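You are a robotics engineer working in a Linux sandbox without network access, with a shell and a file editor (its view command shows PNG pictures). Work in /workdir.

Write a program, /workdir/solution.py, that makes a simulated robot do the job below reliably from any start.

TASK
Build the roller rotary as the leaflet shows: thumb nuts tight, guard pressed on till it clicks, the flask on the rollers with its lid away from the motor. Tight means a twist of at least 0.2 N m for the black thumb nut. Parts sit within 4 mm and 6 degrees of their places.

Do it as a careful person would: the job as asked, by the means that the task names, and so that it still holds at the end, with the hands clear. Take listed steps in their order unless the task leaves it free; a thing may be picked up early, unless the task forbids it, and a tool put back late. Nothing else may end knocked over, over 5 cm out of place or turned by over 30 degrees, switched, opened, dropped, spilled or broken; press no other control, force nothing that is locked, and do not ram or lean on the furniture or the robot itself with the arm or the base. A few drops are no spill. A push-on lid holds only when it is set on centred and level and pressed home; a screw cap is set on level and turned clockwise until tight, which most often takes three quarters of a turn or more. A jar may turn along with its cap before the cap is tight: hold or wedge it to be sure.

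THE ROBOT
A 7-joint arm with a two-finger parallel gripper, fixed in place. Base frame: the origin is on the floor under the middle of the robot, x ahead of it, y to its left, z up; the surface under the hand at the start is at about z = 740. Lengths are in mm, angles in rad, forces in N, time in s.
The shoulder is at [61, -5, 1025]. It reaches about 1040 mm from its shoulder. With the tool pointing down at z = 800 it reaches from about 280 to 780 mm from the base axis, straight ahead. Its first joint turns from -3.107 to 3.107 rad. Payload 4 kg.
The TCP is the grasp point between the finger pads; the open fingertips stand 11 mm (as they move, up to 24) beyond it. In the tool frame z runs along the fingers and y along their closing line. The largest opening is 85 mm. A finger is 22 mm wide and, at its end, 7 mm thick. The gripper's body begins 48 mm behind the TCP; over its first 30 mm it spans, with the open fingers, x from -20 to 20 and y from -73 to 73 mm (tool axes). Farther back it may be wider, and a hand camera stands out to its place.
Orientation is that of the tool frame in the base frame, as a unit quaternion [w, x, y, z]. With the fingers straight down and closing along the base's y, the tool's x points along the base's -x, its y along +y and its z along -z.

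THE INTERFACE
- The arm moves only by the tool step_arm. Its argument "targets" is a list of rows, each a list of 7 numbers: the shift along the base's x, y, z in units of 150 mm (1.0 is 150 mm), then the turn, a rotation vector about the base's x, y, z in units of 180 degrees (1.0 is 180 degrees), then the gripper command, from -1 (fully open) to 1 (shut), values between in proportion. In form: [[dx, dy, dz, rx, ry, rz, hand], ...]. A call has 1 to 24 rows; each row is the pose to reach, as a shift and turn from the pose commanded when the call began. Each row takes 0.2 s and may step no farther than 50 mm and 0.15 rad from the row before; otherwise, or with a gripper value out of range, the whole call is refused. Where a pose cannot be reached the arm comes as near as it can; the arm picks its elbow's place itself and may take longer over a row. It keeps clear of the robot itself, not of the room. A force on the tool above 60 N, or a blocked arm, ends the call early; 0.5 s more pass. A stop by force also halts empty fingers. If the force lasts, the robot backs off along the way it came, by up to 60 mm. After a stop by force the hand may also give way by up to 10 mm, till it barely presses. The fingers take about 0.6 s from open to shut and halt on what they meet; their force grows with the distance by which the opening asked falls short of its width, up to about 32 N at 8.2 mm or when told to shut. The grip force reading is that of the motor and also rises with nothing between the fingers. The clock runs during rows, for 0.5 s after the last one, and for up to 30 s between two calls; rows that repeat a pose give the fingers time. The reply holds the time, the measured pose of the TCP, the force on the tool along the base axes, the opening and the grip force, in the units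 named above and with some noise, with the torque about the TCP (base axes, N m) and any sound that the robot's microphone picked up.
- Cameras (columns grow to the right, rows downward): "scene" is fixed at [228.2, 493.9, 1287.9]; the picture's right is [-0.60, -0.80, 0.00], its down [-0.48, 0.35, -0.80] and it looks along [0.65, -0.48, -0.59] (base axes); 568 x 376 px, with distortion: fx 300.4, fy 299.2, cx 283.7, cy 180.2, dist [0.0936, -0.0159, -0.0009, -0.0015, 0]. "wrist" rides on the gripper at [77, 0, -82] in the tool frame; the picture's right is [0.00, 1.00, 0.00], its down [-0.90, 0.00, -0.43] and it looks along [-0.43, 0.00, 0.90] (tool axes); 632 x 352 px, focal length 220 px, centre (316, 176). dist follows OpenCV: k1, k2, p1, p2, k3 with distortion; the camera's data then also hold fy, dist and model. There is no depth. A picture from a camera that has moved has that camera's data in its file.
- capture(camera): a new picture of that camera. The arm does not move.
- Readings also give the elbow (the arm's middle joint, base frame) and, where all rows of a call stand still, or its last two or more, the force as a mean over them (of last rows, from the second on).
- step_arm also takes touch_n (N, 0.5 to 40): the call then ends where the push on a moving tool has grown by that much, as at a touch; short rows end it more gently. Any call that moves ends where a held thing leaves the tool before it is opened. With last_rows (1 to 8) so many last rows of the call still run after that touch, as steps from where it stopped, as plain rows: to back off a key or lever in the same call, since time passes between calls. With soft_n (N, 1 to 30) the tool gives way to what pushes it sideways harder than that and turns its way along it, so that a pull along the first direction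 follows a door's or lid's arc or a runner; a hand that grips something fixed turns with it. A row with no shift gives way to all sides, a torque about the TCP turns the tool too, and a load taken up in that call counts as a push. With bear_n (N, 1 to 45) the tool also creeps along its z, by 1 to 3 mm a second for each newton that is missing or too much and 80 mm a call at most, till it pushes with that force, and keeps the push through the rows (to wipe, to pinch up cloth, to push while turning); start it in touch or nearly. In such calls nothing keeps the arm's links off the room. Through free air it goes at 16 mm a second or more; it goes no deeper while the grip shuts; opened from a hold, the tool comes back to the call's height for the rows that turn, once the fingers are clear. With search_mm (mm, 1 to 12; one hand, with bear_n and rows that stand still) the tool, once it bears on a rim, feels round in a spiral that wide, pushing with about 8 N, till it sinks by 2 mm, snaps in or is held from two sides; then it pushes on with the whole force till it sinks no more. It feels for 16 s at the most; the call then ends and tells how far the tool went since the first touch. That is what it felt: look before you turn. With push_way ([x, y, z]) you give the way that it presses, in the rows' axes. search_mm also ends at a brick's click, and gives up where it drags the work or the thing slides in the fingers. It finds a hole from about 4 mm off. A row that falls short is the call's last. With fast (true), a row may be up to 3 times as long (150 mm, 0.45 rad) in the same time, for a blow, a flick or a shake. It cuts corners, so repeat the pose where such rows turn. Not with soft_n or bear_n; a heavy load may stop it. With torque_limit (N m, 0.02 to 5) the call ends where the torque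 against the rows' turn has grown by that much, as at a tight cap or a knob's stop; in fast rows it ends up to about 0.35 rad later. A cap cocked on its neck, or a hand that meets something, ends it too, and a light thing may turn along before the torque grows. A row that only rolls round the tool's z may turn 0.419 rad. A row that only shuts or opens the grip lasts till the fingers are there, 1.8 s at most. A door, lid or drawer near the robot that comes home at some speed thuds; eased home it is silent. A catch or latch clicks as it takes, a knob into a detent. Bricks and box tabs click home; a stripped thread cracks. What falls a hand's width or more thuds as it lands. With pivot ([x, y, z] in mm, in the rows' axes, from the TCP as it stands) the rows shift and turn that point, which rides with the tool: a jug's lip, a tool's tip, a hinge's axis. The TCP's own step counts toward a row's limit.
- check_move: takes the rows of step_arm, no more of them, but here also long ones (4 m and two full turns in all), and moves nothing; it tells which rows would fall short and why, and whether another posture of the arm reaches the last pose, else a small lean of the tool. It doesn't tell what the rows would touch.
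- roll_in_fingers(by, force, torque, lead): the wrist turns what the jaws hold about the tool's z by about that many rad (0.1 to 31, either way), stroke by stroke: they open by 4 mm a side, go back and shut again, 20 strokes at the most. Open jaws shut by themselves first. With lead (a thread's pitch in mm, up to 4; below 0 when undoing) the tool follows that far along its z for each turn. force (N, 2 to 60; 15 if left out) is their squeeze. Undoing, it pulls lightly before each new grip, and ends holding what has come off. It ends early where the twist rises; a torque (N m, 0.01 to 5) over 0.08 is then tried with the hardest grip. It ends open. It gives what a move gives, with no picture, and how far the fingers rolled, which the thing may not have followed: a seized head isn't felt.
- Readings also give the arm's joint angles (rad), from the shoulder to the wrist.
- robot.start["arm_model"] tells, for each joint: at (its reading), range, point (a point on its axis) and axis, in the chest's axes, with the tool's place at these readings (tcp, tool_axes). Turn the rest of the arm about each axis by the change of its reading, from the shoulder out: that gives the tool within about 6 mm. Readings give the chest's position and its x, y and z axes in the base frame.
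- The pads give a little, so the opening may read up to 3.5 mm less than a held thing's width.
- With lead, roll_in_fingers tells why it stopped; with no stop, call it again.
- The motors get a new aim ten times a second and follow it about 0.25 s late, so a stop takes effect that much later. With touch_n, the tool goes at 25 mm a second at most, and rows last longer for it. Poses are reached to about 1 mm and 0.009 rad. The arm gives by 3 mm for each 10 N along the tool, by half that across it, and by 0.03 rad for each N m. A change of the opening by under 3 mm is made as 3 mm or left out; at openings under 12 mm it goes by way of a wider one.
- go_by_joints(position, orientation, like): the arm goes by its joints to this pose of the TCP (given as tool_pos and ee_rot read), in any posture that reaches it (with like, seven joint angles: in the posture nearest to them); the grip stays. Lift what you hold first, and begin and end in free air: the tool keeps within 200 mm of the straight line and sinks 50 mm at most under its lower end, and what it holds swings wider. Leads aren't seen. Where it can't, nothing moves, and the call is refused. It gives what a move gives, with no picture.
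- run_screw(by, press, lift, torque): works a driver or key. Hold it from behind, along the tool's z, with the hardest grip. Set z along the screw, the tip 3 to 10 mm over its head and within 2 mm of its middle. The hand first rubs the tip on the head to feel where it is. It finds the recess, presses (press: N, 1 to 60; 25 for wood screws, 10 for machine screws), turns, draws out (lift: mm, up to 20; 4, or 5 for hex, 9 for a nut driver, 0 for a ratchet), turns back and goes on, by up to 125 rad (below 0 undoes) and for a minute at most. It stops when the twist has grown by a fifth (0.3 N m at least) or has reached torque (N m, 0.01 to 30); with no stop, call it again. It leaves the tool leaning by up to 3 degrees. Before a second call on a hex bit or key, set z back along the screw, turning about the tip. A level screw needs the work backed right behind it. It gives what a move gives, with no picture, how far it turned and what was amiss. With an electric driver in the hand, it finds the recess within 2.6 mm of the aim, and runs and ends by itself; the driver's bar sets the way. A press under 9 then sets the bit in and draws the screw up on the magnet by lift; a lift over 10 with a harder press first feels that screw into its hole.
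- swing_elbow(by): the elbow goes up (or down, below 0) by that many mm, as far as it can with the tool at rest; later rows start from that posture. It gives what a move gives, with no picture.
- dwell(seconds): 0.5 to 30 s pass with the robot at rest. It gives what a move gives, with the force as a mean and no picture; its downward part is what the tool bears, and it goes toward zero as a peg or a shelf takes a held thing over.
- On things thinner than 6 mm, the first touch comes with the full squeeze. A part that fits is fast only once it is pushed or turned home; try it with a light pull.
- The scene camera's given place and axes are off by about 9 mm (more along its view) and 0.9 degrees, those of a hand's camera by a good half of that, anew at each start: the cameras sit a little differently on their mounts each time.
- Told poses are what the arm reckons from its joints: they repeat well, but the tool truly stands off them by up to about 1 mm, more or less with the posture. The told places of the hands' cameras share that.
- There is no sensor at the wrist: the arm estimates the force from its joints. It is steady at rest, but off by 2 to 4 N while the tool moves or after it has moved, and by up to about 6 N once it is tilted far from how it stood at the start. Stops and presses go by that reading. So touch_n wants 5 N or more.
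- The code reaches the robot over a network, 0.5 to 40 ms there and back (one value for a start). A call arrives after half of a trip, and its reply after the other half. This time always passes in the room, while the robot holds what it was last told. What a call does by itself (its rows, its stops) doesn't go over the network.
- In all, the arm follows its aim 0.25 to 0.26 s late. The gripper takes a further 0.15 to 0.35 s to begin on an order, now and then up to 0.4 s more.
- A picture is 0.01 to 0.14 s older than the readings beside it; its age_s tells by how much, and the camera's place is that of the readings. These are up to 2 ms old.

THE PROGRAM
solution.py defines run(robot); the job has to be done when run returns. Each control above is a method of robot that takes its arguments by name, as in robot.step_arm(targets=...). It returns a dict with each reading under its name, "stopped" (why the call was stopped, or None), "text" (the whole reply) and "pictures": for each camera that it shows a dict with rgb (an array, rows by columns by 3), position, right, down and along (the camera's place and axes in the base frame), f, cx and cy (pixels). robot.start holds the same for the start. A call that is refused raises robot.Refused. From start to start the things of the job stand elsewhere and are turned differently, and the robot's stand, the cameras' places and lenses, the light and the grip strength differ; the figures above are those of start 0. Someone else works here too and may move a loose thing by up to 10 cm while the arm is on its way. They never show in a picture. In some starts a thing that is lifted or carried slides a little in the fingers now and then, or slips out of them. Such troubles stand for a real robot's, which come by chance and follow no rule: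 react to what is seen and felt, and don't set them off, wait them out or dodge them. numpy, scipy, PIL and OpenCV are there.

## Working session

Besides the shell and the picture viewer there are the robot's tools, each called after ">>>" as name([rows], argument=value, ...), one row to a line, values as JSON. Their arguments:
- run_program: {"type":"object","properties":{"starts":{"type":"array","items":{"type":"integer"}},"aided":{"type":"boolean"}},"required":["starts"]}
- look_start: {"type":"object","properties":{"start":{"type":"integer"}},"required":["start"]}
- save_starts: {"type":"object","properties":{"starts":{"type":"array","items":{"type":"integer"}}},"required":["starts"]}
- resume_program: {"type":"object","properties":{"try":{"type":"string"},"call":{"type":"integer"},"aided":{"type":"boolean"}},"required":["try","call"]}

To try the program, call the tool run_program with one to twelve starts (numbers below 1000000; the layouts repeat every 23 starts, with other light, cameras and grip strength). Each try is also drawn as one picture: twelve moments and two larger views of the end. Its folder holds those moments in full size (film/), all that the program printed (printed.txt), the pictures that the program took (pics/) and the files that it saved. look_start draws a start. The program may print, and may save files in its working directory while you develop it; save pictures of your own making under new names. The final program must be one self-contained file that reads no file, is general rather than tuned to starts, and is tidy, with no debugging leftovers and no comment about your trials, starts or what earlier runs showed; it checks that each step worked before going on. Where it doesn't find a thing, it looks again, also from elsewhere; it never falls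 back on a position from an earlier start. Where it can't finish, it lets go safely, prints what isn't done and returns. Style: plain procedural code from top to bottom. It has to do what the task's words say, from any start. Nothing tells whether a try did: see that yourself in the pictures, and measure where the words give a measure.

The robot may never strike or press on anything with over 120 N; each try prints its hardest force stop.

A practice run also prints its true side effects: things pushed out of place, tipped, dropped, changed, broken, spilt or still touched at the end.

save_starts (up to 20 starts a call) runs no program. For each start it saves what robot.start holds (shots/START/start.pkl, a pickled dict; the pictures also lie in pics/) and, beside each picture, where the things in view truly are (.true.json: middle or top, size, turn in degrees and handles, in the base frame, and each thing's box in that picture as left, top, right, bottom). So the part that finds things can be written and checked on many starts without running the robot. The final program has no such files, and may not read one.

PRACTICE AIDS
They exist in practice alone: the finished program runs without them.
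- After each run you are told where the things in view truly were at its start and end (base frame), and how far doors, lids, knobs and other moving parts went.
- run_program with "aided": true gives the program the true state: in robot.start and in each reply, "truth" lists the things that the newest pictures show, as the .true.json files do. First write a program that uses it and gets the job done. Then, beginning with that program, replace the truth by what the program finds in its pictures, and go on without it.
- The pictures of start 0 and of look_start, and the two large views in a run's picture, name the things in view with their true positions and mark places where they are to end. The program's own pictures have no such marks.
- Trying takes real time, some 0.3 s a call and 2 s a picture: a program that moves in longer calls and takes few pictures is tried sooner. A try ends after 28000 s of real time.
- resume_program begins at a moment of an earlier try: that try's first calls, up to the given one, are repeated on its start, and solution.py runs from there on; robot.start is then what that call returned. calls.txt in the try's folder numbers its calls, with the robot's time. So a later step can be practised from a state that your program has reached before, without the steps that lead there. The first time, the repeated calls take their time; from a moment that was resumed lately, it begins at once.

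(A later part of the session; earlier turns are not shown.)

>>> run_program(starts=[116,117,118,119,121,122,125,129,130,132,135,136], aided=true)

```text
start 116: the program ran to its end; ended at 1242 s after 296 calls; force stops 0; side effects: none; picture: runs/013_start116/film.png
truly, at the start (base frame, mm): rotary base middle [618.0, 106.0, 780.0], turned -77.0 degrees; drive motor middle [352.0, 1.0, 761.0], turned 167.0 degrees; bearing block middle [624.0, -228.0, 765.0], turned 57.0 degrees; keeper bar middle [510.0, -126.0, 745.0], turned -155.0 degrees; bearing block middle [369.0, -189.0, 765.0], turned 99.0 degrees; keeper bar middle [454.0, 19.0, 745.0], turned -34.0 degrees; blue roller middle [529.0, 453.0, 765.0], turned -92.0 degrees; blue roller middle [591.0, 450.0, 765.0], turned -92.0 degrees; steel flask middle [773.0, 437.0, 767.0], turned 21.0 degrees; black thumb nut middle [449.0, 380.0, 750.0], turned 20.0 degrees; black thumb nut middle [385.0, 96.0, 750.0], turned -24.0 degrees; black thumb nut middle [471.0, 159.0, 750.0], turned -102.0 degrees; black thumb nut middle [464.0, 226.0, 750.0], turned -6.0 degrees; wheel guard middle [471.0, -319.0, 751.0], turned 178.0 degrees
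truly, at the end (base frame, mm): rotary base middle [618.0, 106.0, 780.0], turned -77.0 degrees; drive motor middle [596.0, 200.0, 773.0], turned -77.0 degrees; bearing block middle [608.0, 152.0, 777.0], turned 13.0 degrees; keeper bar middle [644.0, -8.0, 807.0], turned -167.0 degrees; bearing block middle [644.0, -8.0, 777.0], turned -167.0 degrees; keeper bar middle [607.0, 151.0, 807.0], turned 13.0 degrees; blue roller middle [645.0, 86.0, 793.0], turned -77.0 degrees; blue roller middle [604.0, 77.0, 793.0], turned -77.0 degrees; steel flask middle [627.0, 71.0, 826.0], turned -77.0 degrees; black thumb nut middle [686.0, 1.0, 822.0], turned -43.0 degrees; black thumb nut middle [602.0, -18.0, 822.0], turned -65.0 degrees; black thumb nut middle [566.0, 142.0, 822.0], turned 154.0 degrees; black thumb nut middle [650.0, 161.0, 822.0], turned -45.0 degrees; wheel guard middle [602.0, 178.0, 785.0], turned -77.0 degrees; rotary leaflet middle [856.0, 79.0, 873.0], turned -84.0 degrees; roller rest middle [597.0, 449.0, 749.0], turned -92.0 degrees
truly, parts that move: brown gift box left lid wing turns from 90 (shut) to 0 (open) degrees: 0 at the start, 0 to 0 on the way, 0 at the end; brown gift box lid flap turns from 90 (shut) to 0 (open) degrees: 0 at the start, 0 to 0 on the way, 0 at the end
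Trying again: the bar did not come up (stopped in row 5: the held thing left the tool; the commanded pose is now the measured one).
Trying again: the bar is not where it was.

start 117: the program ran to its end; ended at 1052 s after 277 calls; force stops 0; side effects: none; picture: runs/013_start117/film.png
truly, at the start (base frame, mm): rotary base middle [658.0, -40.0, 780.0], turned -90.0 degrees; drive motor middle [682.0, -228.0, 761.0], turned 168.0 degrees; bearing block middle [448.0, -58.0, 765.0], turned -158.0 degrees; keeper bar middle [730.0, -314.0, 745.0], turned 175.0 degrees; bearing block middle [587.0, -477.0, 765.0], turned 17.0 degrees; keeper bar middle [611.0, -411.0, 745.0], turned -179.0 degrees; blue roller middle [570.0, 278.0, 755.0], turned -73.0 degrees; blue roller middle [761.0, 275.0, 765.0], turned -86.0 degrees; steel flask middle [463.0, 50.0, 767.0], turned 82.0 degrees; black thumb nut middle [781.0, -5.0, 750.0], turned -143.0 degrees; black thumb nut middle [449.0, -139.0, 750.0], turned 66.0 degrees; black thumb nut middle [574.0, 135.0, 750.0], turned -23.0 degrees; black thumb nut middle [595.0, -299.0, 750.0], turned -74.0 degrees; wheel guard middle [478.0, -236.0, 751.0], turned 89.0 degrees
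truly, at the end (base frame, mm): rotary base middle [658.0, -40.0, 780.0], turned -90.0 degrees; drive motor middle [659.0, 58.0, 773.0], turned -90.0 degrees; bearing block middle [659.0, 7.0, 777.0], turned 180.0 degrees; keeper bar middle [658.0, 7.0, 807.0], turned 180.0 degrees; bearing block middle [658.0, -156.0, 777.0], turned 0.0 degrees; keeper bar middle [658.0, -156.0, 807.0], turned 180.0 degrees; blue roller middle [680.0, -64.0, 793.0], turned -90.0 degrees; blue roller middle [638.0, -66.0, 793.0], turned -90.0 degrees; steel flask middle [659.0, -74.0, 826.0], turned -90.0 degrees; black thumb nut middle [615.0, -157.0, 822.0], turned -178.0 degrees; black thumb nut middle [701.0, -157.0, 822.0], turned 37.0 degrees; black thumb nut middle [810.0, -12.0, 753.0], turned -58.0 degrees; black thumb nut middle [615.0, 7.0, 822.0], turned -67.0 degrees; wheel guard middle [658.0, 34.0, 785.0], turned -90.0 degrees; rotary leaflet middle [929.0, -77.0, 873.0], turned -90.0 degrees; roller rest middle [767.0, 274.0, 749.0], turned -86.0 degrees
truly, parts that move: brown gift box lid flap turns from 90 (shut) to 0 (open) degrees: 0 at the start, 0 to 0 on the way, 0 at the end; brown gift box left lid wing turns from 90 (shut) to 0 (open) degrees: 0 at the start, 0 to 0 on the way, 0 at the end
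Trying again: the flask is not where it was.

start 118: the program ran to its end; ended at 1188 s after 295 calls; force stops 0; side effects: none; picture: runs/013_start118/film.png
truly, at the start (base frame, mm): rotary base middle [625.0, 46.0, 780.0], turned -92.0 degrees; drive motor middle [419.0, 0.0, 761.0], turned 5.0 degrees; bearing block middle [515.0, 103.0, 765.0], turned -101.0 degrees; keeper bar middle [523.0, -109.0, 745.0], turned -100.0 degrees; bearing block middle [665.0, -336.0, 765.0], turned 72.0 degrees; keeper bar middle [667.0, -213.0, 745.0], turned 152.0 degrees; blue roller middle [526.0, 423.0, 765.0], turned -108.0 degrees; blue roller middle [585.0, 404.0, 765.0], turned -108.0 degrees; steel flask middle [706.0, 350.0, 767.0], turned 70.0 degrees; black thumb nut middle [727.0, 98.0, 750.0], turned -14.0 degrees; black thumb nut middle [512.0, -3.0, 750.0], turned -41.0 degrees; black thumb nut middle [498.0, 228.0, 750.0], turned -117.0 degrees; black thumb nut middle [446.0, -141.0, 750.0], turned -153.0 degrees; wheel guard middle [419.0, -320.0, 751.0], turned 160.0 degrees; roller rest middle [590.0, 401.0, 749.0], turned -108.0 degrees
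truly, at the end (base frame, mm): rotary base middle [625.0, 46.0, 780.0], turned -92.0 degrees; drive motor middle [629.0, 143.0, 773.0], turned -92.0 degrees; bearing block middle [627.0, 93.0, 777.0], turned 178.0 degrees; keeper bar middle [627.0, 93.0, 807.0], turned -3.0 degrees; bearing block middle [621.0, -71.0, 777.0], turned 178.0 degrees; keeper bar middle [621.0, -71.0, 807.0], turned 178.0 degrees; blue roller middle [646.0, 22.0, 793.0], turned -92.0 degrees; blue roller middle [604.0, 23.0, 793.0], turned -92.0 degrees; steel flask middle [625.0, 11.0, 826.0], turned -92.0 degrees; black thumb nut middle [670.0, 91.0, 822.0], turned -37.0 degrees; black thumb nut middle [584.0, 94.0, 822.0], turned -57.0 degrees; black thumb nut middle [578.0, -70.0, 822.0], turned -168.0 degrees; black thumb nut middle [664.0, -73.0, 822.0], turned -161.0 degrees; wheel guard middle [628.0, 120.0, 785.0], turned -92.0 degrees; rotary leaflet middle [881.0, 75.0, 873.0], turned -91.0 degrees; roller rest middle [589.0, 400.0, 749.0], turned -108.0 degrees
truly, parts that move: brown gift box lid flap turns from 90 (shut) to 0 (open) degrees: 0 at the start, 0 to 0 on the way, 0 at the end; brown gift box lid turns from 90 (shut) to 0 (open) degrees: 0 at the start, 0 to 0 on the way, 0 at the end; brown gift box left lid wing turns from 90 (shut) to 0 (open) degrees: 0 at the start, 0 to 0 on the way, 0 at the end

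start 119: the program crashed; ended at 1012 s after 301 calls; force stops 0; side effects: none; picture: runs/013_start119/film.png
truly, at the start (base frame, mm): rotary base middle [707.0, 165.0, 780.0], turned -104.0 degrees; drive motor middle [537.0, -256.0, 761.0], turned -110.0 degrees; bearing block middle [405.0, -142.0, 765.0], turned 142.0 degrees; keeper bar middle [604.0, -102.0, 745.0], turned -70.0 degrees; bearing block middle [514.0, 94.0, 765.0], turned -59.0 degrees; keeper bar middle [695.0, -224.0, 745.0], turned -91.0 degrees; blue roller middle [640.0, 505.0, 765.0], turned -99.0 degrees; blue roller middle [383.0, 294.0, 755.0], turned -89.0 degrees; steel flask middle [863.0, 476.0, 767.0], turned 151.0 degrees; black thumb nut middle [578.0, 243.0, 750.0], turned 101.0 degrees; black thumb nut middle [478.0, 301.0, 750.0], turned -74.0 degrees; black thumb nut middle [733.0, 353.0, 750.0], turned -118.0 degrees; black thumb nut middle [781.0, -34.0, 750.0], turned 47.0 degrees; wheel guard middle [388.0, 88.0, 751.0], turned 91.0 degrees; brown gift box lid flap middle [673.0, -420.0, 741.0], turned to 0.0 degrees (shut 90.0, open 0.0); brown gift box left lid wing middle [572.0, -509.0, 741.0], turned to 0.0 degrees (shut 90.0, open 0.0)
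truly, at the end (base frame, mm): rotary base middle [707.0, 165.0, 780.0], turned -104.0 degrees; drive motor middle [731.0, 258.0, 773.0], turned -104.0 degrees; bearing block middle [679.0, 52.0, 777.0], turned 166.0 degrees; keeper bar middle [718.0, 210.0, 807.0], turned -14.0 degrees; bearing block middle [719.0, 211.0, 777.0], turned -14.0 degrees; keeper bar middle [678.0, 51.0, 807.0], turned -14.0 degrees; blue roller middle [722.0, 136.0, 793.0], turned -104.0 degrees; blue roller middle [681.0, 146.0, 793.0], turned -104.0 degrees; steel flask middle [863.0, 476.0, 767.0], turned 151.0 degrees; black thumb nut middle [761.0, 200.0, 822.0], turned 67.0 degrees; black thumb nut middle [636.0, 300.0, 750.0], turned -109.0 degrees; black thumb nut middle [637.0, 62.0, 822.0], turned 176.0 degrees; black thumb nut middle [677.0, 221.0, 822.0], turned 88.0 degrees; wheel guard middle [388.0, 88.0, 751.0], turned 91.0 degrees; roller rest middle [706.0, 493.0, 749.0], turned -99.0 degrees; rotary leaflet middle [922.0, 139.0, 873.0], turned -93.0 degrees
truly, parts that move: brown gift box lid flap turns from 90 (shut) to 0 (open) degrees: 0 at the start, 0 to 0 on the way, 0 at the end; brown gift box left lid wing turns from 90 (shut) to 0 (open) degrees: 0 at the start, 0 to 0 on the way, 0 at the end; brown gift box left back ear turns from 90 (shut) to 0 (open) degrees: 0 at the start, 0 to 0 on the way, 0 at the end
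Trying again: the motor did not come up (stopped in row 6: the held thing left the tool; the commanded pose is now the measured one).
Trying again: the arm was stopped on its way (stopped in row 11: the held thing left the tool; the commanded pose is now the measured one).
Trying again: the arm was stopped on its way (stopped in row 5: the held thing left the tool; the commanded pose is now the measured one).
Trying again: no grasp gets the nut to its place.
Trying again: no grasp gets the nut to its place.
Trying again: no grasp gets the nut to its place.
Trying again: no grasp gets the nut to its place.
Traceback (most recent call last):
  File "solution.py", line 1417, in run
    def run(robot): _run(_Spy(robot))
                    ~~~~^^^^^^^^^^^^^
  File "solution.py", line 1414, in run
    do_step(how, seat)
    ~~~~~~~^^^^^^^^^^^
  File "solution.py", line 1394, in do_step
    how(part, seat)
    ~~~^^^^^^^^^^^^
  File "solution.py", line 1345, in screw_on
    put = bring(part, seat)
  File "solution.py", line 1267, in bring
    take, put, stage = route(part, seat)
                       ~~~~~^^^^^^^^^^^^
  File "solution.py", line 1000, in route
    raise Trouble(f"no grasp gets the {part.kind} to its place")
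<run_path>.Trouble: no grasp gets the nut to its place

start 121: the program crashed; ended at 690 s after 471 calls; force stops 0; side effects: roll roller0 is still touched; picture: runs/013_start121/film.png
truly, at the start (base frame, mm): rotary base middle [641.0, -55.0, 780.0], turned 73.0 degrees; drive motor middle [424.0, -200.0, 761.0], turned 77.0 degrees; bearing block middle [456.0, -32.0, 765.0], turned -169.0 degrees; keeper bar middle [647.0, -308.0, 745.0], turned -69.0 degrees; bearing block middle [674.0, -491.0, 765.0], turned -174.0 degrees; keeper bar middle [732.0, -392.0, 745.0], turned 56.0 degrees; blue roller middle [623.0, 151.0, 755.0], turned 176.0 degrees; blue roller middle [478.0, 308.0, 755.0], turned 88.0 degrees; steel flask middle [788.0, 176.0, 767.0], turned 12.0 degrees; black thumb nut middle [365.0, -7.0, 750.0], turned 111.0 degrees; black thumb nut middle [385.0, 61.0, 750.0], turned -148.0 degrees; black thumb nut middle [336.0, -367.0, 750.0], turned -82.0 degrees; black thumb nut middle [527.0, -266.0, 750.0], turned 179.0 degrees; wheel guard middle [542.0, -434.0, 751.0], turned -5.0 degrees
truly, at the end (base frame, mm): rotary base middle [641.0, -55.0, 780.0], turned 73.0 degrees; drive motor middle [612.0, -148.0, 773.0], turned 73.0 degrees; bearing block middle [627.0, -101.0, 777.0], turned 163.0 degrees; keeper bar middle [647.0, -308.0, 745.0], turned -69.0 degrees; bearing block middle [675.0, 56.0, 777.0], turned 163.0 degrees; keeper bar middle [732.0, -392.0, 745.0], turned 56.0 degrees; blue roller middle [668.0, -40.0, 818.0], turned 73.0 degrees; blue roller middle [478.0, 308.0, 755.0], turned 88.0 degrees; steel flask middle [788.0, 176.0, 767.0], turned 12.0 degrees; black thumb nut middle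 [365.0, -7.0, 750.0], turned 111.0 degrees; black thumb nut middle [385.0, 61.0, 750.0], turned -148.0 degrees; black thumb nut middle [336.0, -367.0, 750.0], turned -82.0 degrees; black thumb nut middle [527.0, -266.0, 750.0], turned 179.0 degrees; wheel guard middle [542.0, -434.0, 751.0], turned -5.0 degrees; rotary leaflet middle [862.0, -66.0, 873.0], turned -92.0 degrees; roller rest middle [725.0, 273.0, 749.0], turned -77.0 degrees
truly, parts that move: brown gift box lid flap turns from 90 (shut) to 0 (open) degrees: 0 at the start, 0 to 0 on the way, 0 at the end; brown gift box left lid wing turns from 90 (shut) to 0 (open) degrees: 0 at the start, 0 to 0 on the way, 0 at the end; brown gift box lid turns from 90 (shut) to 0 (open) degrees: 0 at the start, 0 to 0 on the way, 0 at the end
Trying again: the block does not go into its seat.
Trying again: the block does not go into its seat.
Trying again: the block did not come up (stopped in row 6: the held thing left the tool; the commanded pose is now the measured one).
Trying again: the block does not go into its seat.
Trying again: the block does not go into its seat.
Trying again: the roller does not go into its seat.
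Trying again: the roller does not go into its seat.
Trying again: the roller does not go into its seat.
Trying again: the roller does not go into its seat.
Trying again: the roller does not go into its seat.
Traceback (most recent call last):
  File "solution.py", line 1417, in run
    def run(robot): _run(_Spy(robot))
                    ~~~~^^^^^^^^^^^^^
  File "solution.py", line 1414, in run
    do_step(how, seat)
    ~~~~~~~^^^^^^^^^^^
  File "solution.py", line 1394, in do_step
    how(part, seat)
    ~~~^^^^^^^^^^^^
  File "solution.py", line 1340, in set_in
    let_go(bring(part, seat).opening)
           ~~~~~^^^^^^^^^^^^
  File "solution.py", line 1271, in bring
    insert(part, seat, put)
    ~~~~~~^^^^^^^^^^^^^^^^^
  File "solution.py", line 1261, in insert
    raise Trouble(f"the {part.kind} does not go into its seat")
<run_path>.Trouble: the roller does not go into its seat

start 122: the program ran to its end; ended at 1225 s after 290 calls; force stops 0; side effects: none; picture: runs/013_start122/film.png
truly, at the start (base frame, mm): rotary base middle [661.0, 130.0, 780.0], turned -88.0 degrees; drive motor middle [526.0, -75.0, 761.0], turned -72.0 degrees; bearing block middle [666.0, -78.0, 765.0], turned -1.0 degrees; keeper bar middle [793.0, -174.0, 745.0], turned 2.0 degrees; bearing block middle [691.0, -134.0, 765.0], turned 1.0 degrees; keeper bar middle [727.0, -256.0, 745.0], turned 138.0 degrees; blue roller middle [433.0, 289.0, 755.0], turned 112.0 degrees; blue roller middle [664.0, 402.0, 765.0], turned -94.0 degrees; steel flask middle [793.0, 477.0, 767.0], turned 141.0 degrees; black thumb nut middle [761.0, -32.0, 750.0], turned -46.0 degrees; black thumb nut middle [647.0, -178.0, 750.0], turned 155.0 degrees; black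 thumb nut middle [586.0, -191.0, 750.0], turned -12.0 degrees; black thumb nut middle [536.0, 85.0, 750.0], turned 63.0 degrees; wheel guard middle [550.0, -322.0, 751.0], turned 126.0 degrees
truly, at the end (base frame, mm): rotary base middle [661.0, 130.0, 780.0], turned -88.0 degrees; drive motor middle [657.0, 227.0, 773.0], turned -88.0 degrees; bearing block middle [659.0, 177.0, 777.0], turned 2.0 degrees; keeper bar middle [658.0, 177.0, 807.0], turned 2.0 degrees; bearing block middle [666.0, 13.0, 777.0], turned 2.0 degrees; keeper bar middle [665.0, 12.0, 807.0], turned -178.0 degrees; blue roller middle [641.0, 105.0, 793.0], turned -88.0 degrees; blue roller middle [684.0, 104.0, 793.0], turned -88.0 degrees; steel flask middle [663.0, 94.0, 826.0], turned -88.0 degrees; black thumb nut middle [616.0, 175.0, 822.0], turned -34.0 degrees; black thumb nut middle [622.0, 11.0, 822.0], turned 148.0 degrees; black thumb nut middle [708.0, 14.0, 822.0], turned -2.0 degrees; black thumb nut middle [702.0, 178.0, 822.0], turned 43.0 degrees; wheel guard middle [658.0, 204.0, 785.0], turned -88.0 degrees; rotary leaflet middle [906.0, 181.0, 873.0], turned -94.0 degrees; roller rest middle [669.0, 400.0, 749.0], turned -94.0 degrees
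truly, parts that move: brown gift box left lid wing turns from 90 (shut) to 0 (open) degrees: 0 at the start, 0 to 0 on the way, 0 at the end; brown gift box lid flap turns from 90 (shut) to 0 (open) degrees: 0 at the start, 0 to 0 on the way, 0 at the end; brown gift box lid turns from 90 (shut) to 0 (open) degrees: 0 at the start, 0 to 0 on the way, 0 at the end
Trying again: the nut is not where it was.

start 125: the program crashed; ended at 386 s after 244 calls; force stops 0; side effects: none; picture: runs/013_start125/film.png
truly, at the start (base frame, mm): rotary base middle [711.0, 12.0, 780.0], turned 77.0 degrees; drive motor middle [538.0, 150.0, 761.0], turned 99.0 degrees; bearing block middle [453.0, -37.0, 765.0], turned 165.0 degrees; keeper bar middle [563.0, -281.0, 745.0], turned 54.0 degrees; bearing block middle [537.0, -187.0, 765.0], turned 6.0 degrees; keeper bar middle [682.0, -394.0, 745.0], turned 71.0 degrees; blue roller middle [602.0, 393.0, 765.0], turned -116.0 degrees; blue roller middle [658.0, 365.0, 765.0], turned -116.0 degrees; steel flask middle [753.0, 392.0, 775.0], turned -130.0 degrees; black thumb nut middle [519.0, -95.0, 750.0], turned 178.0 degrees; black thumb nut middle [403.0, 221.0, 750.0], turned -109.0 degrees; black thumb nut middle [575.0, 78.0, 750.0], turned 32.0 degrees; black thumb nut middle [678.0, -242.0, 750.0], turned -4.0 degrees; wheel guard middle [780.0, -347.0, 751.0], turned 8.0 degrees
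truly, at the end (base frame, mm): rotary base middle [711.0, 12.0, 780.0], turned 77.0 degrees; drive motor middle [690.0, -84.0, 773.0], turned 77.0 degrees; bearing block middle [736.0, 126.0, 777.0], turned 167.0 degrees; keeper bar middle [563.0, -281.0, 745.0], turned 54.0 degrees; bearing block middle [700.0, -34.0, 777.0], turned -13.0 degrees; keeper bar middle [682.0, -394.0, 745.0], turned 71.0 degrees; blue roller middle [602.0, 393.0, 765.0], turned -116.0 degrees; blue roller middle [435.0, -186.0, 755.0], turned 134.0 degrees; steel flask middle [753.0, 392.0, 775.0], turned -130.0 degrees; black thumb nut middle [519.0, -95.0, 750.0], turned 178.0 degrees; black thumb nut middle [403.0, 221.0, 750.0], turned -109.0 degrees; black thumb nut middle [575.0, 78.0, 750.0], turned 32.0 degrees; black thumb nut middle [678.0, -242.0, 750.0], turned -4.0 degrees; wheel guard middle [780.0, -347.0, 751.0], turned 8.0 degrees; brown gift box lid flap middle [673.0, -520.0, 741.0], turned to 0.0 degrees (shut 90.0, open 0.0)
truly, parts that move: brown gift box left lid wing turns from 90 (shut) to 0 (open) degrees: 0 at the start, 0 to 0 on the way, 0 at the end; brown gift box lid flap turns from 90 (shut) to 0 (open) degrees: 0 at the start, 0 to 0 on the way, 0 at the end
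Trying again: the roller does not go into its seat.
Trying again: the roller does not go into its seat.
Trying again: the roller does not go into its seat.
Trying again: the roller does not go into its seat.
Trying again: the roller did not come up (stopped in row 6: the held thing left the tool; the commanded pose is now the measured one).
Traceback (most recent call last):
  File "solution.py", line 1417, in run
    def run(robot): _run(_Spy(robot))
                    ~~~~^^^^^^^^^^^^^
  File "solution.py", line 1414, in run
    do_step(how, seat)
    ~~~~~~~^^^^^^^^^^^
  File "solution.py", line 1394, in do_step
    how(part, seat)
    ~~~^^^^^^^^^^^^
  File "solution.py", line 1340, in set_in
    let_go(bring(part, seat).opening)
           ~~~~~^^^^^^^^^^^^
  File "solution.py", line 1271, in bring
    insert(part, seat, put)
    ~~~~~~^^^^^^^^^^^^^^^^^
  File "solution.py", line 1246, in insert
    travel(drawn_in(shifted(put.tool, Z * (seat.rise + 8))))
    ~~~~~~^^^^^^^^^^^^^^^^^^^^^^^^^^^^^^^^^^^^^^^^^^^^^^^^^^
  File "solution.py", line 1033, in travel
    raise Trouble(f"the arm was stopped on its way ({now.reply['stopped']})")
<run_path>.Trouble: the arm was stopped on its way (stopped in row 5: the held thing left the tool; the commanded pose is now the measured one)

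start 129: the program ran to its end; ended at 1019 s after 306 calls; force stops 0; side effects: none; picture: runs/013_start129/film.png
truly, at the start (base frame, mm): rotary base middle [708.0, 112.0, 780.0], turned -91.0 degrees; drive motor middle [516.0, -60.0, 761.0], turned 90.0 degrees; bearing block middle [556.0, 155.0, 765.0], turned -150.0 degrees; keeper bar middle [796.0, -202.0, 745.0], turned -179.0 degrees; bearing block middle [731.0, -121.0, 765.0], turned -15.0 degrees; keeper bar middle [520.0, -223.0, 745.0], turned -8.0 degrees; blue roller middle [557.0, 423.0, 765.0], turned -78.0 degrees; blue roller middle [617.0, 436.0, 765.0], turned -78.0 degrees; steel flask middle [753.0, 459.0, 767.0], turned 89.0 degrees; black thumb nut middle [552.0, 267.0, 750.0], turned -34.0 degrees; black thumb nut middle [807.0, 252.0, 750.0], turned 154.0 degrees; black thumb nut middle [606.0, 85.0, 750.0], turned 30.0 degrees; black thumb nut middle [581.0, -39.0, 750.0], turned -56.0 degrees; wheel guard middle [594.0, -131.0, 751.0], turned -136.0 degrees
truly, at the end (base frame, mm): 
truly, parts that move: brown gift box left lid wing turns from 90 (shut) to 0 (open) degrees: 0 at the start, 0 to 0 on the way, 0 at the end; brown gift box left back ear turns from 90 (shut) to 0 (open) degrees: 0 at the start, 0 to 0 on the way, 0 at the end; brown gift box lid flap turns from 90 (shut) to 0 (open) degrees: 0 at the start, 0 to 0 on the way, 0 at the end; brown gift box lid turns from 90 (shut) to 0 (open) degrees: 0 at the start, 0 to 0 on the way, 0 at the end; brown gift box right lid wing turns from 90 (shut) to 0 (open) degrees: 0 at the start, 0 to 0 on the way, 0 at the end

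start 130: the program crashed; ended at 988 s after 434 calls; force stops 0; side effects: roll guard is still touched; picture: runs/013_start130/film.png
truly, at the start (base frame, mm): rotary base middle [708.0, 160.0, 780.0], turned -90.0 degrees; drive motor middle [512.0, 13.0, 761.0], turned 54.0 degrees; bearing block middle [618.0, -92.0, 765.0], turned 73.0 degrees; keeper bar middle [707.0, -167.0, 745.0], turned -131.0 degrees; bearing block middle [659.0, -293.0, 765.0], turned -58.0 degrees; keeper bar middle [779.0, -59.0, 745.0], turned -42.0 degrees; blue roller middle [655.0, 464.0, 765.0], turned -88.0 degrees; blue roller middle [518.0, 507.0, 755.0], turned -96.0 degrees; steel flask middle [747.0, 350.0, 767.0], turned -170.0 degrees; black thumb nut middle [458.0, 200.0, 750.0], turned -122.0 degrees; black thumb nut middle [546.0, -73.0, 750.0], turned -101.0 degrees; black thumb nut middle [803.0, 278.0, 750.0], turned 36.0 degrees; black thumb nut middle [546.0, 102.0, 750.0], turned -64.0 degrees; wheel guard middle [378.0, -21.0, 751.0], turned 83.0 degrees
truly, at the end (base frame, mm): rotary base middle [717.0, 139.0, 780.0], turned -96.0 degrees; drive motor middle [726.0, 236.0, 773.0], turned -96.0 degrees; bearing block middle [722.0, 186.0, 777.0], turned -6.0 degrees; keeper bar middle [705.0, 23.0, 807.0], turned 175.0 degrees; bearing block middle [706.0, 23.0, 777.0], turned -6.0 degrees; keeper bar middle [721.0, 186.0, 807.0], turned -6.0 degrees; blue roller middle [694.0, 117.0, 793.0], turned -96.0 degrees; blue roller middle [736.0, 112.0, 793.0], turned -96.0 degrees; steel flask middle [747.0, 350.0, 767.0], turned -170.0 degrees; black thumb nut middle [632.0, 85.0, 753.0], turned 84.0 degrees; black thumb nut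 middle [763.0, 65.0, 765.0], turned 91.0 degrees; black thumb nut middle [764.0, 182.0, 829.0], turned -161.0 degrees; black thumb nut middle [679.0, 190.0, 822.0], turned -88.0 degrees; wheel guard middle [706.0, 234.0, 871.0], turned -90.0 degrees; rotary leaflet middle [966.0, 145.0, 873.0], turned -94.0 degrees; roller rest middle [723.0, 465.0, 749.0], turned -88.0 degrees
truly, parts that move: brown gift box left lid wing turns from 90 (shut) to 0 (open) degrees: 0 at the start, 0 to 0 on the way, 0 at the end; brown gift box lid turns from 90 (shut) to 0 (open) degrees: 0 at the start, 0 to 0 on the way, 0 at the end; brown gift box left back ear turns from 90 (shut) to 0 (open) degrees: 0 at the start, 0 to 0 on the way, 0 at the end; brown gift box lid flap turns from 90 (shut) to 0 (open) degrees: 0 at the start, 0 to 0 on the way, 0 at the end
Trying again: the guard does not go into its seat.
Trying again: the guard does not go into its seat.
Trying again: the guard does not go into its seat.
Trying again: the guard does not go into its seat.
Trying again: the guard does not go into its seat.
Traceback (most recent call last):
  File "solution.py", line 1417, in run
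    def run(robot): _run(_Spy(robot))
                    ~~~~^^^^^^^^^^^^^
  File "solution.py", line 1414, in run
    do_step(how, seat)
    ~~~~~~~^^^^^^^^^^^
  File "solution.py", line 1394, in do_step
    how(part, seat)
    ~~~^^^^^^^^^^^^
  File "solution.py", line 1357, in press_on
    let_go(bring(part, seat).opening)
           ~~~~~^^^^^^^^^^^^
  File "solution.py", line 1271, in bring
    insert(part, seat, put)
    ~~~~~~^^^^^^^^^^^^^^^^^
  File "solution.py", line 1261, in insert
    raise Trouble(f"the {part.kind} does not go into its seat")
<run_path>.Trouble: the guard does not go into its seat

start 132: the program ran to its end; ended at 1327 s after 369 calls; force stops 0; side effects: none; picture: runs/013_start132/film.png
truly, at the start (base frame, mm): rotary base middle [648.0, 140.0, 780.0], turned 93.0 degrees; drive motor middle [539.0, -143.0, 761.0], turned -89.0 degrees; bearing block middle [632.0, -102.0, 765.0], turned -124.0 degrees; keeper bar middle [667.0, -209.0, 745.0], turned -1.0 degrees; bearing block middle [481.0, -346.0, 765.0], turned -170.0 degrees; keeper bar middle [621.0, -335.0, 745.0], turned -50.0 degrees; blue roller middle [583.0, 462.0, 765.0], turned -100.0 degrees; blue roller middle [644.0, 452.0, 765.0], turned -100.0 degrees; steel flask middle [775.0, 401.0, 770.0], turned 170.0 degrees; black thumb nut middle [363.0, 252.0, 750.0], turned 142.0 degrees; black thumb nut middle [527.0, 57.0, 750.0], turned 34.0 degrees; black thumb nut middle [474.0, 215.0, 750.0], turned 64.0 degrees; black thumb nut middle [491.0, 122.0, 750.0], turned -84.0 degrees; wheel guard middle [399.0, -238.0, 751.0], turned -52.0 degrees; rotary leaflet middle [864.0, 58.0, 873.0], turned -91.0 degrees
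truly, at the end (base frame, mm): rotary base middle [648.0, 140.0, 780.0], turned 93.0 degrees; drive motor middle [654.0, 43.0, 773.0], turned 93.0 degrees; bearing block middle [651.0, 94.0, 777.0], turned -177.0 degrees; keeper bar middle [650.0, 93.0, 807.0], turned 3.0 degrees; bearing block middle [643.0, 257.0, 777.0], turned -177.0 degrees; keeper bar middle [641.0, 257.0, 807.0], turned 3.0 degrees; blue roller middle [626.0, 164.0, 793.0], turned 93.0 degrees; blue roller middle [669.0, 167.0, 793.0], turned 93.0 degrees; steel flask middle [647.0, 176.0, 826.0], turned 93.0 degrees; black thumb nut middle [599.0, 254.0, 822.0], turned 88.0 degrees; black thumb nut middle [608.0, 91.0, 822.0], turned 25.0 degrees; black thumb nut middle [694.0, 95.0, 822.0], turned 19.0 degrees; black thumb nut middle [685.0, 259.0, 822.0], turned -99.0 degrees; wheel guard middle [652.0, 66.0, 785.0], turned 93.0 degrees; rotary leaflet middle [864.0, 58.0, 873.0], turned -91.0 degrees; roller rest middle [648.0, 449.0, 749.0], turned -100.0 degrees
truly, parts that move: brown gift box left lid wing turns from 90 (shut) to 0 (open) degrees: 0 at the start, 0 to 0 on the way, 0 at the end; brown gift box lid flap turns from 90 (shut) to 0 (open) degrees: 0 at the start, 0 to 0 on the way, 0 at the end; brown gift box lid turns from 90 (shut) to 0 (open) degrees: 0 at the start, 0 to 0 on the way, 0 at the end
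Trying again: the arm was stopped on its way (stopped in row 7: the held thing left the tool; the commanded pose is now the measured one).
Trying again: the guard is not where it was.
Trying again: the guard is not where it was.
Trying again: the guard was not laid down (stopped in row 4: the force on the tool changed by as much as was asked; the commanded pose now lies on the row's line, as far along as the tool got).
Trying again: the arm was stopped on its way (stopped in row 5: the held thing left the tool; the commanded pose is now the measured one).

start 135: the program ran to its end; ended at 1228 s after 298 calls; force stops 0; side effects: none; picture: runs/013_start135/film.png
truly, at the start (base frame, mm): rotary base middle [643.0, 139.0, 780.0], turned 86.0 degrees; drive motor middle [523.0, -332.0, 761.0], turned -52.0 degrees; bearing block middle [698.0, -159.0, 765.0], turned 5.0 degrees; keeper bar middle [644.0, -295.0, 745.0], turned 89.0 degrees; bearing block middle [564.0, -99.0, 765.0], turned 48.0 degrees; keeper bar middle [773.0, -4.0, 745.0], turned 105.0 degrees; blue roller middle [513.0, 336.0, 755.0], turned -94.0 degrees; blue roller middle [668.0, 437.0, 765.0], turned -69.0 degrees; steel flask middle [787.0, 567.0, 767.0], turned 101.0 degrees; black thumb nut middle [416.0, 156.0, 750.0], turned -150.0 degrees; black thumb nut middle [768.0, 184.0, 750.0], turned -14.0 degrees; black thumb nut middle [506.0, 172.0, 750.0], turned 118.0 degrees; black thumb nut middle [478.0, -5.0, 750.0], turned 45.0 degrees; wheel guard middle [381.0, -181.0, 751.0], turned -146.0 degrees; rotary leaflet middle [928.0, 200.0, 873.0], turned -91.0 degrees
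truly, at the end (base frame, mm): rotary base middle [644.0, 138.0, 780.0], turned 86.0 degrees; drive motor middle [637.0, 41.0, 773.0], turned 86.0 degrees; bearing block middle [653.0, 255.0, 777.0], turned -4.0 degrees; keeper bar middle [652.0, 255.0, 807.0], turned 176.0 degrees; bearing block middle [640.0, 91.0, 777.0], turned -4.0 degrees; keeper bar middle [640.0, 91.0, 807.0], turned 176.0 degrees; blue roller middle [667.0, 163.0, 793.0], turned 86.0 degrees; blue roller middle [625.0, 164.0, 793.0], turned 86.0 degrees; steel flask middle [647.0, 173.0, 826.0], turned 86.0 degrees; black thumb nut middle [610.0, 258.0, 822.0], turned -179.0 degrees; black thumb nut middle [683.0, 88.0, 822.0], turned -38.0 degrees; black thumb nut middle [597.0, 94.0, 822.0], turned 101.0 degrees; black thumb nut middle [695.0, 252.0, 822.0], turned 53.0 degrees; wheel guard middle [638.0, 64.0, 785.0], turned 86.0 degrees; rotary leaflet middle [928.0, 200.0, 873.0], turned -91.0 degrees; roller rest middle [675.0, 438.0, 749.0], turned -69.0 degrees
truly, parts that move: brown gift box lid flap turns from 90 (shut) to 0 (open) degrees: 0 at the start, 0 to 0 on the way, 0 at the end; brown gift box lid turns from 90 (shut) to 0 (open) degrees: 0 at the start, 0 to 0 on the way, 0 at the end; brown gift box left lid wing turns from 90 (shut) to 0 (open) degrees: 0 at the start, 0 to 0 on the way, 0 at the end
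Trying again: the bar did not come up (stopped in row 6: the held thing left the tool; the commanded pose is now the measured one).

start 136: the program ran to its end; ended at 1158 s after 292 calls; force stops 0; side effects: none; picture: runs/013_start136/film.png
truly, at the start (base frame, mm): rotary base middle [676.0, 15.0, 780.0], turned -89.0 degrees; drive motor middle [490.0, -431.0, 761.0], turned -111.0 degrees; bearing block middle [510.0, -81.0, 765.0], turned -45.0 degrees; keeper bar middle [544.0, -226.0, 745.0], turned -44.0 degrees; bearing block middle [737.0, -206.0, 765.0], turned 149.0 degrees; keeper bar middle [702.0, -305.0, 745.0], turned -8.0 degrees; blue roller middle [565.0, 202.0, 755.0], turned 1.0 degrees; blue roller middle [785.0, 137.0, 755.0], turned 89.0 degrees; steel flask middle [620.0, 410.0, 767.0], turned -63.0 degrees; black thumb nut middle [535.0, 25.0, 750.0], turned 124.0 degrees; black thumb nut middle [460.0, 67.0, 750.0], turned 106.0 degrees; black thumb nut middle [526.0, -327.0, 750.0], turned 119.0 degrees; black thumb nut middle [765.0, -362.0, 750.0], turned 141.0 degrees; wheel guard middle [732.0, -444.0, 751.0], turned -91.0 degrees
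truly, at the end (base frame, mm): rotary base middle [677.0, 15.0, 780.0], turned -89.0 degrees; drive motor middle [674.0, 112.0, 773.0], turned -88.0 degrees; bearing block middle [676.0, 63.0, 777.0], turned 1.0 degrees; keeper bar middle [675.0, 62.0, 807.0], turned 1.0 degrees; bearing block middle [680.0, -102.0, 777.0], turned -179.0 degrees; keeper bar middle [679.0, -102.0, 807.0], turned 1.0 degrees; blue roller middle [698.0, -9.0, 793.0], turned -89.0 degrees; blue roller middle [657.0, -11.0, 793.0], turned -89.0 degrees; steel flask middle [678.0, -20.0, 826.0], turned -89.0 degrees; black thumb nut middle [633.0, 61.0, 822.0], turned 108.0 degrees; black thumb nut middle [718.0, 63.0, 822.0], turned 72.0 degrees; black thumb nut middle [723.0, -101.0, 822.0], turned 115.0 degrees; black thumb nut middle [637.0, -103.0, 822.0], turned 138.0 degrees; wheel guard middle [675.0, 89.0, 785.0], turned -89.0 degrees; rotary leaflet middle [933.0, 26.0, 873.0], turned -91.0 degrees; roller rest middle [643.0, 317.0, 749.0], turned -74.0 degrees
truly, parts that move: brown gift box left lid wing turns from 90 (shut) to 0 (open) degrees: 0 at the start, 0 to 0 on the way, 0 at the end; brown gift box lid flap turns from 90 (shut) to 0 (open) degrees: 0 at the start, 0 to 0 on the way, 0 at the end; brown gift box lid turns from 90 (shut) to 0 (open) degrees: 0 at the start, 0 to 0 on the way, 0 at the end
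```

```bash
cd /workdir/runs; grep -h ' roll ' 013_start{117,129,130,136}/log.txt | cut -c1-150; echo; grep -h 'seated nut\|insert nut' 013_start{117,129,130}/log.txt | cut -c1-150
```

```text
[301|429] roll -2.30 15.88 6 F[2, 1, 0] w38.4 j[0.4, 0.9, 0.8, 1.4, -0.7, 1.1, -2.8]  
[374|564] roll -5.60 15.71 6 F[0, -2, 0] w38.4 j[0.4, 0.9, 0.8, 1.4, -0.7, 1.1, -2.9]  
[434|694] roll -6.70 9.43 6 F[0, 0, 1] w37.6 j[0.4, 0.9, 0.8, 1.4, -0.7, 1.1, -2.9]  
[471|765] roll -6.30 3.37 4 F[3, 0, 1] w39.2 j[0.1, 0.8, 0.1, 1.4, -0.1, 1.0, -0.4] the twist at the wrist rose to the torque asked for 
[510|815] roll -3.80 2.97 2 F[2, -2, 0] w0.0 j[-0.0, 1.0, -0.1, 0.9, 0.0, 1.3, 0.1] the grip shut on nothing 
[590|960] roll -2.60 15.88 6 F[1, -1, 0] w38.4 j[0.1, 0.9, 0.8, 1.3, -0.7, 1.2, -2.8]  
[661|1108] roll -6.10 15.71 6 F[1, -1, 0] w38.4 j[0.1, 0.9, 0.8, 1.3, -0.7, 1.2, -2.8]  
[718|1219] roll -7.80 6.49 6 F[1, -2, 1] w38.4 j[-0.2, 0.8, 0.2, 1.3, -0.1, 1.0, -0.5] the twist at the wrist rose to the torque asked for 
[798|1350] roll -1.00 15.71 6 F[1, -3, 1] w38.4 j[0.1, 1.0, 0.7, 1.0, -0.6, 1.2, -2.8]  
[858|1441] roll -2.90 12.57 5 F[2, -1, 0] w38.4 j[0.0, 1.0, 0.7, 1.0, -0.6, 1.2, -2.8]  
[925|1555] roll -2.10 10.86 6 F[2, 1, -1] w38.4 j[-0.1, 1.0, 0.3, 1.0, -0.3, 1.2, -1.3] the twist at the wrist rose to the torque asked for 
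[304|426] roll -5.30 15.53 6 F[2, 0, 1] w39.2 j[0.4, 1.0, 0.5, 0.9, -0.5, 1.4, -2.8]  
[363|532] roll -9.50 12.57 5 F[1, 0, 0] w38.0 j[0.4, 1.0, 0.5, 0.9, -0.5, 1.4, -2.8]  
[426|651] roll -12.90 9.65 6 F[1, 0, 0] w38.0 j[0.3, 1.0, 0.0, 0.9, -0.1, 1.3, -0.5] the twist at the wrist rose to the torque asked for 
[470|701] roll -2.00 2.62 2 F[1, -1, 1] w0.0 j[0.2, 1.3, 0.2, 0.1, -0.2, 1.8, -0.7] the grip shut on nothing 
[571|859] roll 0.10 15.88 6 F[0, -1, 0] w38.4 j[0.4, 0.9, 0.8, 1.3, -0.7, 1.1, -2.9]  
[631|972] roll -0.60 12.57 5 F[0, -2, 0] w38.0 j[0.4, 0.9, 0.8, 1.3, -0.7, 1.1, -2.9]  
[686|1066] roll 4.60 7.40 4 F[0, -1, 0] w0.0 j[0.1, 0.8, 0.1, 1.3, -0.1, 0.9, -0.4] the grip shut on nothing 
[767|1229] roll -2.00 15.36 6 F[0, -1, -1] w38.4 j[0.1, 1.1, 0.4, 0.6, -0.4, 1.5, -2.7]  
[839|1380] roll -3.80 15.71 6 F[1, -2, 0] w38.4 j[0.1, 1.1, 0.4, 0.6, -0.4, 1.4, -2.7]  
[888|1469] roll -4.00 6.51 5 F[1, 0, 1] w38.4 j[0.0, 1.1, 0.1, 0.6, -0.1, 1.4, -0.4] the twist at the wrist rose to the torque asked for 
[303|410] roll -1.80 15.53 6 F[0, 2, 1] w38.0 j[0.6, 1.0, 0.6, 1.0, -0.5, 1.3, -2.8]  
[377|519] roll -3.10 15.71 6 F[1, 2, 1] w38.0 j[0.6, 1.0, 0.6, 1.0, -0.5, 1.3, -2.8]  
[426|600] roll -3.80 6.49 5 F[-1, 2, 3] w38.0 j[0.3, 0.9, 0.0, 1.0, -0.0, 1.2, -0.5] the twist at the wrist rose to the torque asked for 
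[513|708] roll -6.90 3.96 5 F[1, 2, 3] w0.0 j[0.4, 1.3, 0.9, 0.1, -0.8, 1.7, 1.4] the grip shut on nothing 
[558|759] roll -1.70 3.32 2 F[-2, 2, 3] w0.0 j[0.2, 0.8, 0.2, 1.3, -0.2, 1.0, -0.1] the grip shut on nothing 
[597|795] roll -1.10 2.97 2 F[-1, 2, 3] w0.0 j[0.1, 1.0, 0.1, 0.8, -0.1, 1.2, 0.1] the grip shut on nothing 
[290|379] roll -1.80 15.71 6 F[0, 4, 1] w38.7 j[0.5, 0.9, 0.7, 1.3, -0.6, 1.2, -2.8]  
[363|484] roll -4.90 15.71 6 F[1, 2, -1] w38.4 j[0.5, 0.9, 0.8, 1.3, -0.6, 1.2, -2.8]  
[412|569] roll -5.70 6.51 5 F[2, 3, -2] w38.4 j[0.2, 0.8, 0.1, 1.3, -0.1, 1.0, -0.6] the twist at the wrist rose to the torque asked for 
[492|685] roll -3.10 15.53 6 F[0, 2, 1] w38.7 j[0.3, 1.0, 0.6, 0.9, -0.5, 1.3, -2.8]  
[552|776] roll -6.20 12.57 5 F[2, 3, 1] w38.7 j[0.3, 1.0, 0.6, 0.9, -0.5, 1.3, -2.8]  
[615|888] roll -8.00 10.09 6 F[-1, 0, 0] w38.4 j[0.1, 1.0, -0.1, 0.9, 0.1, 1.2, 0.3] the twist at the wrist rose to the torque asked for 
[714|1044] roll -2.80 15.71 6 F[2, 3, 2] w38.4 j[0.2, 0.9, 0.8, 1.3, -0.6, 1.2, -2.8]  
[786|1181] roll -5.50 15.71 6 F[0, 3, -1] w38.4 j[0.2, 0.9, 0.8, 1.3, -0.6, 1.2, -2.8]  
[835|1280] roll -5.60 6.28 5 F[0, 2, 0] w38.4 j[-0.1, 0.8, 0.1, 1.3, -0.1, 1.1, -0.3] the twist at the wrist rose to the torque asked for 
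[915|1401] roll -1.90 15.53 6 F[-1, 3, 0] w38.7 j[0.0, 1.1, 0.6, 0.8, -0.5, 1.4, -2.8]  
[987|1511] roll -4.20 15.71 6 F[0, 3, 1] w38.7 j[0.1, 1.1, 0.6, 0.8, -0.5, 1.3, -2.8]  
[1037|1591] roll -4.80 6.96 5 F[0, 2, 0] w39.3 j[-0.2, 1.0, -0.0, 0.8, 0.1, 1.3, 0.3] the twist at the wrist rose to the torque asked for 

[236|304] insert nut 0 short 0.59 [-0.57 -0.33]
[474|767] seated nut [ 0.15 -0.68 -1.01] [-0.32  0.16  0.04] 0.82 ('TRUE', [0.4, 0.0, -0.2])
[488|780] insert nut 0 short 1.29 [ 0.85 -0.64]
[513|818] seated nut [ 2.17 -0.7   0.22] [ 0.14  0.04 -0.01] 0.06 ('TRUE', [0.4, -86.0, -0.2])
[526|831] insert nut 0 short -0.24 [-0.98 -0.13]
[721|1222] seated nut [-0.21 -0.65 -1.28] [-0.34 -0.63  0.05] 0.80 ('TRUE', [0.2, 0.0, -0.2])
[735|1238] insert nut 0 short 2.37 [-0.03 -0.17]
[928|1557] seated nut [-0.17 -0.1  -1.4 ] [-0.44 -0.28  0.03] 0.83 ('TRUE', [0.2, 0.0, -0.2])
[241|314] insert nut 0 short -0.13 [-1.21 -0.44]
[430|654] seated nut [ 0.03 -0.58 -1.04] [-0.37 -0.48  0.02] 0.81 ('TRUE', [0.1, 0.2, -0.2])
[443|667] insert nut 0 short 6.31 [-19.91  -4.13]
[446|671] insert nut 1 short 1.73 [-6.92 -1.34]
[473|703] seated nut [ 0.47  1.81 -0.66] [ 0.34  0.69 -0.  ] 0.09 
[507|736] insert nut 0 short 3.32 [0.17 0.02]
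[690|1070] seated nut [-0.32 -0.35 -1.  ] [-0.02  0.45 -0.02] 0.80 
[705|1082] insert nut 0 short 0.04 [1.01 0.24]
[892|1471] seated nut [-0.67  0.03 -1.1 ] [ 0.17  0.14 -0.02] 0.71 
[240|308] insert nut 0 short -0.76 [-1.15 -0.49]
[429|602] seated nut [ 0.09 -0.45 -1.25] [-0.39 -0.42  0.02] 0.79 ('TRUE', [0.4, 0.0, -0.2])
[463|632] insert nut 0 short 0.35 [-1.87 -0.9 ]
[516|710] seated nut [-0.31  0.16 -0.18] [-0.54  0.4  -0.01] 0.12 ('TRUE', [-0.3, -0.8, 6.8])
[535|725] insert nut 0 short -4.18 [ 0.23 -0.07]
[561|762] seated nut [-1.35  0.79 -0.04] [-0.19  0.09 -0.01] 0.12 ('TRUE', [-54.2, -35.9, -69.2])
[574|773] insert nut 0 short -6.28 [ 0.23 -0.22]
[600|797] seated nut [1.1  0.12 0.13] [ 0.22  0.02 -0.  ] 0.17 ('TRUE', [-48.0, 10.5, -57.2])
```

```bash
cd /workdir/runs && grep -h 'insert \|survey' 013_start{121,125}/log.txt | cut -c1-60 | awk 'NR<9 || (NR>34 && NR<52)'; grep -h ' hold \| base \| seated' 013_start125/log.txt | head -14 | cut -c1-150
```

```text
[62|158] survey [-3.9   9.85 -9.48] [('base', [642.0, -55.0,
[80|173] insert motor 0 short 7.12 [-0.09 -0.22]
[83|177] insert motor 1 short 7.95 [ 0.02 -0.31]
[86|181] insert motor 2 short 1.12 [0.26 1.6 ]
[106|200] insert block 0 short 70.67 [0.28 0.48]
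[110|204] insert block 1 short 70.31 [-0.13 -0.3 ]
[113|209] insert block 2 short 69.59 [ 0.02 -0.12]
[116|215] insert block 3 short 69.14 [-0.49  0.53]
[467|526] insert roller 2 short 14.39 [ 0.35 -0.4 ]
[471|531] insert roller 3 short 12.98 [ 0.17 -0.38]
[515|563] insert roller 0 short 17.77 [0.18 0.34]
[518|567] insert roller 1 short 18.14 [ 0.56 -0.49]
[522|571] insert roller 2 short 13.22 [-0.08  0.57]
[525|576] insert roller 3 short 13.78 [-0.4  -0.55]
[569|608] insert roller 0 short 18.36 [ 0.85 -0.13]
[572|612] insert roller 1 short 17.19 [-0.08  0.12]
[576|616] insert roller 2 short 13.36 [0.14 0.23]
[579|620] insert roller 3 short 14.84 [ 0.47 -0.05]
[624|653] insert roller 0 short 16.50 [0.51 0.15]
[627|657] insert roller 1 short 13.31 [0.39 0.33]
[630|661] insert roller 2 short 13.93 [ 0.1  -0.38]
[633|665] insert roller 3 short 16.20 [-0.67 -0.33]
[678|698] insert roller 0 short 16.60 [ 0.15 -0.08]
[682|702] insert roller 1 short 13.41 [-0.13  0.53]
[686|707] insert roller 2 short 16.04 [-0.46 -0.08]
[81|164] hold (0, 0, 0) [ 0.84  0.13 -1.65] [-0.09  0.27  0.09] 0.87
[81|164] base [-0.1  -0.   -0.15] [-0.   -0.   -0.03] 0.78
[86|170] base [-0.43 -0.02 -0.63] [-0.01 -0.    0.  ] 0.77
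[86|170] seated motor [-0.01 -0.32  0.53] [ 1.03 -0.49 -0.21] 0.66 ('TRUE', [-0.9, -1.1, -0.0])
[100|183] hold (0, 0, 0) [ 0.44  0.11 -1.7 ] [-0.03 -0.09 -0.11] 0.83
[100|183] base [-0.53  0.03 -0.36] [-0.   -0.   -0.02] 0.75
[109|195] base [-0.46 -0.04 -0.52] [-0.    0.   -0.01] 0.74
[109|195] seated block [ 1.03  0.46 -1.43] [-0.12  0.17 -0.02] 0.92 ('TRUE', [0.1, 0.4, -0.0])
[122|209] hold (0, 0, 0) [ 0.59  0.1  -1.75] [ 0.   -0.05 -0.12] 0.85
[122|209] base [-0.84 -0.44 -0.75] [-0.01 -0.    0.1 ] 0.81
[130|220] base [-1.21 -0.21 -1.09] [-0.02  0.02 -0.03] 0.82
[130|220] seated block [ 1.53 -0.48 -1.78] [ 0.49  0.66 -0.03] 0.95 ('TRUE', [-0.1, 1.3, -0.0])
[148|234] hold (0, 0, 0) [ 0.9  -0.03 -0.96] [-0.02 -0.41 -0.09] 0.86
[148|234] base [-0.19 -0.35 -0.15] [-0.   -0.01 -0.04] 0.76
```

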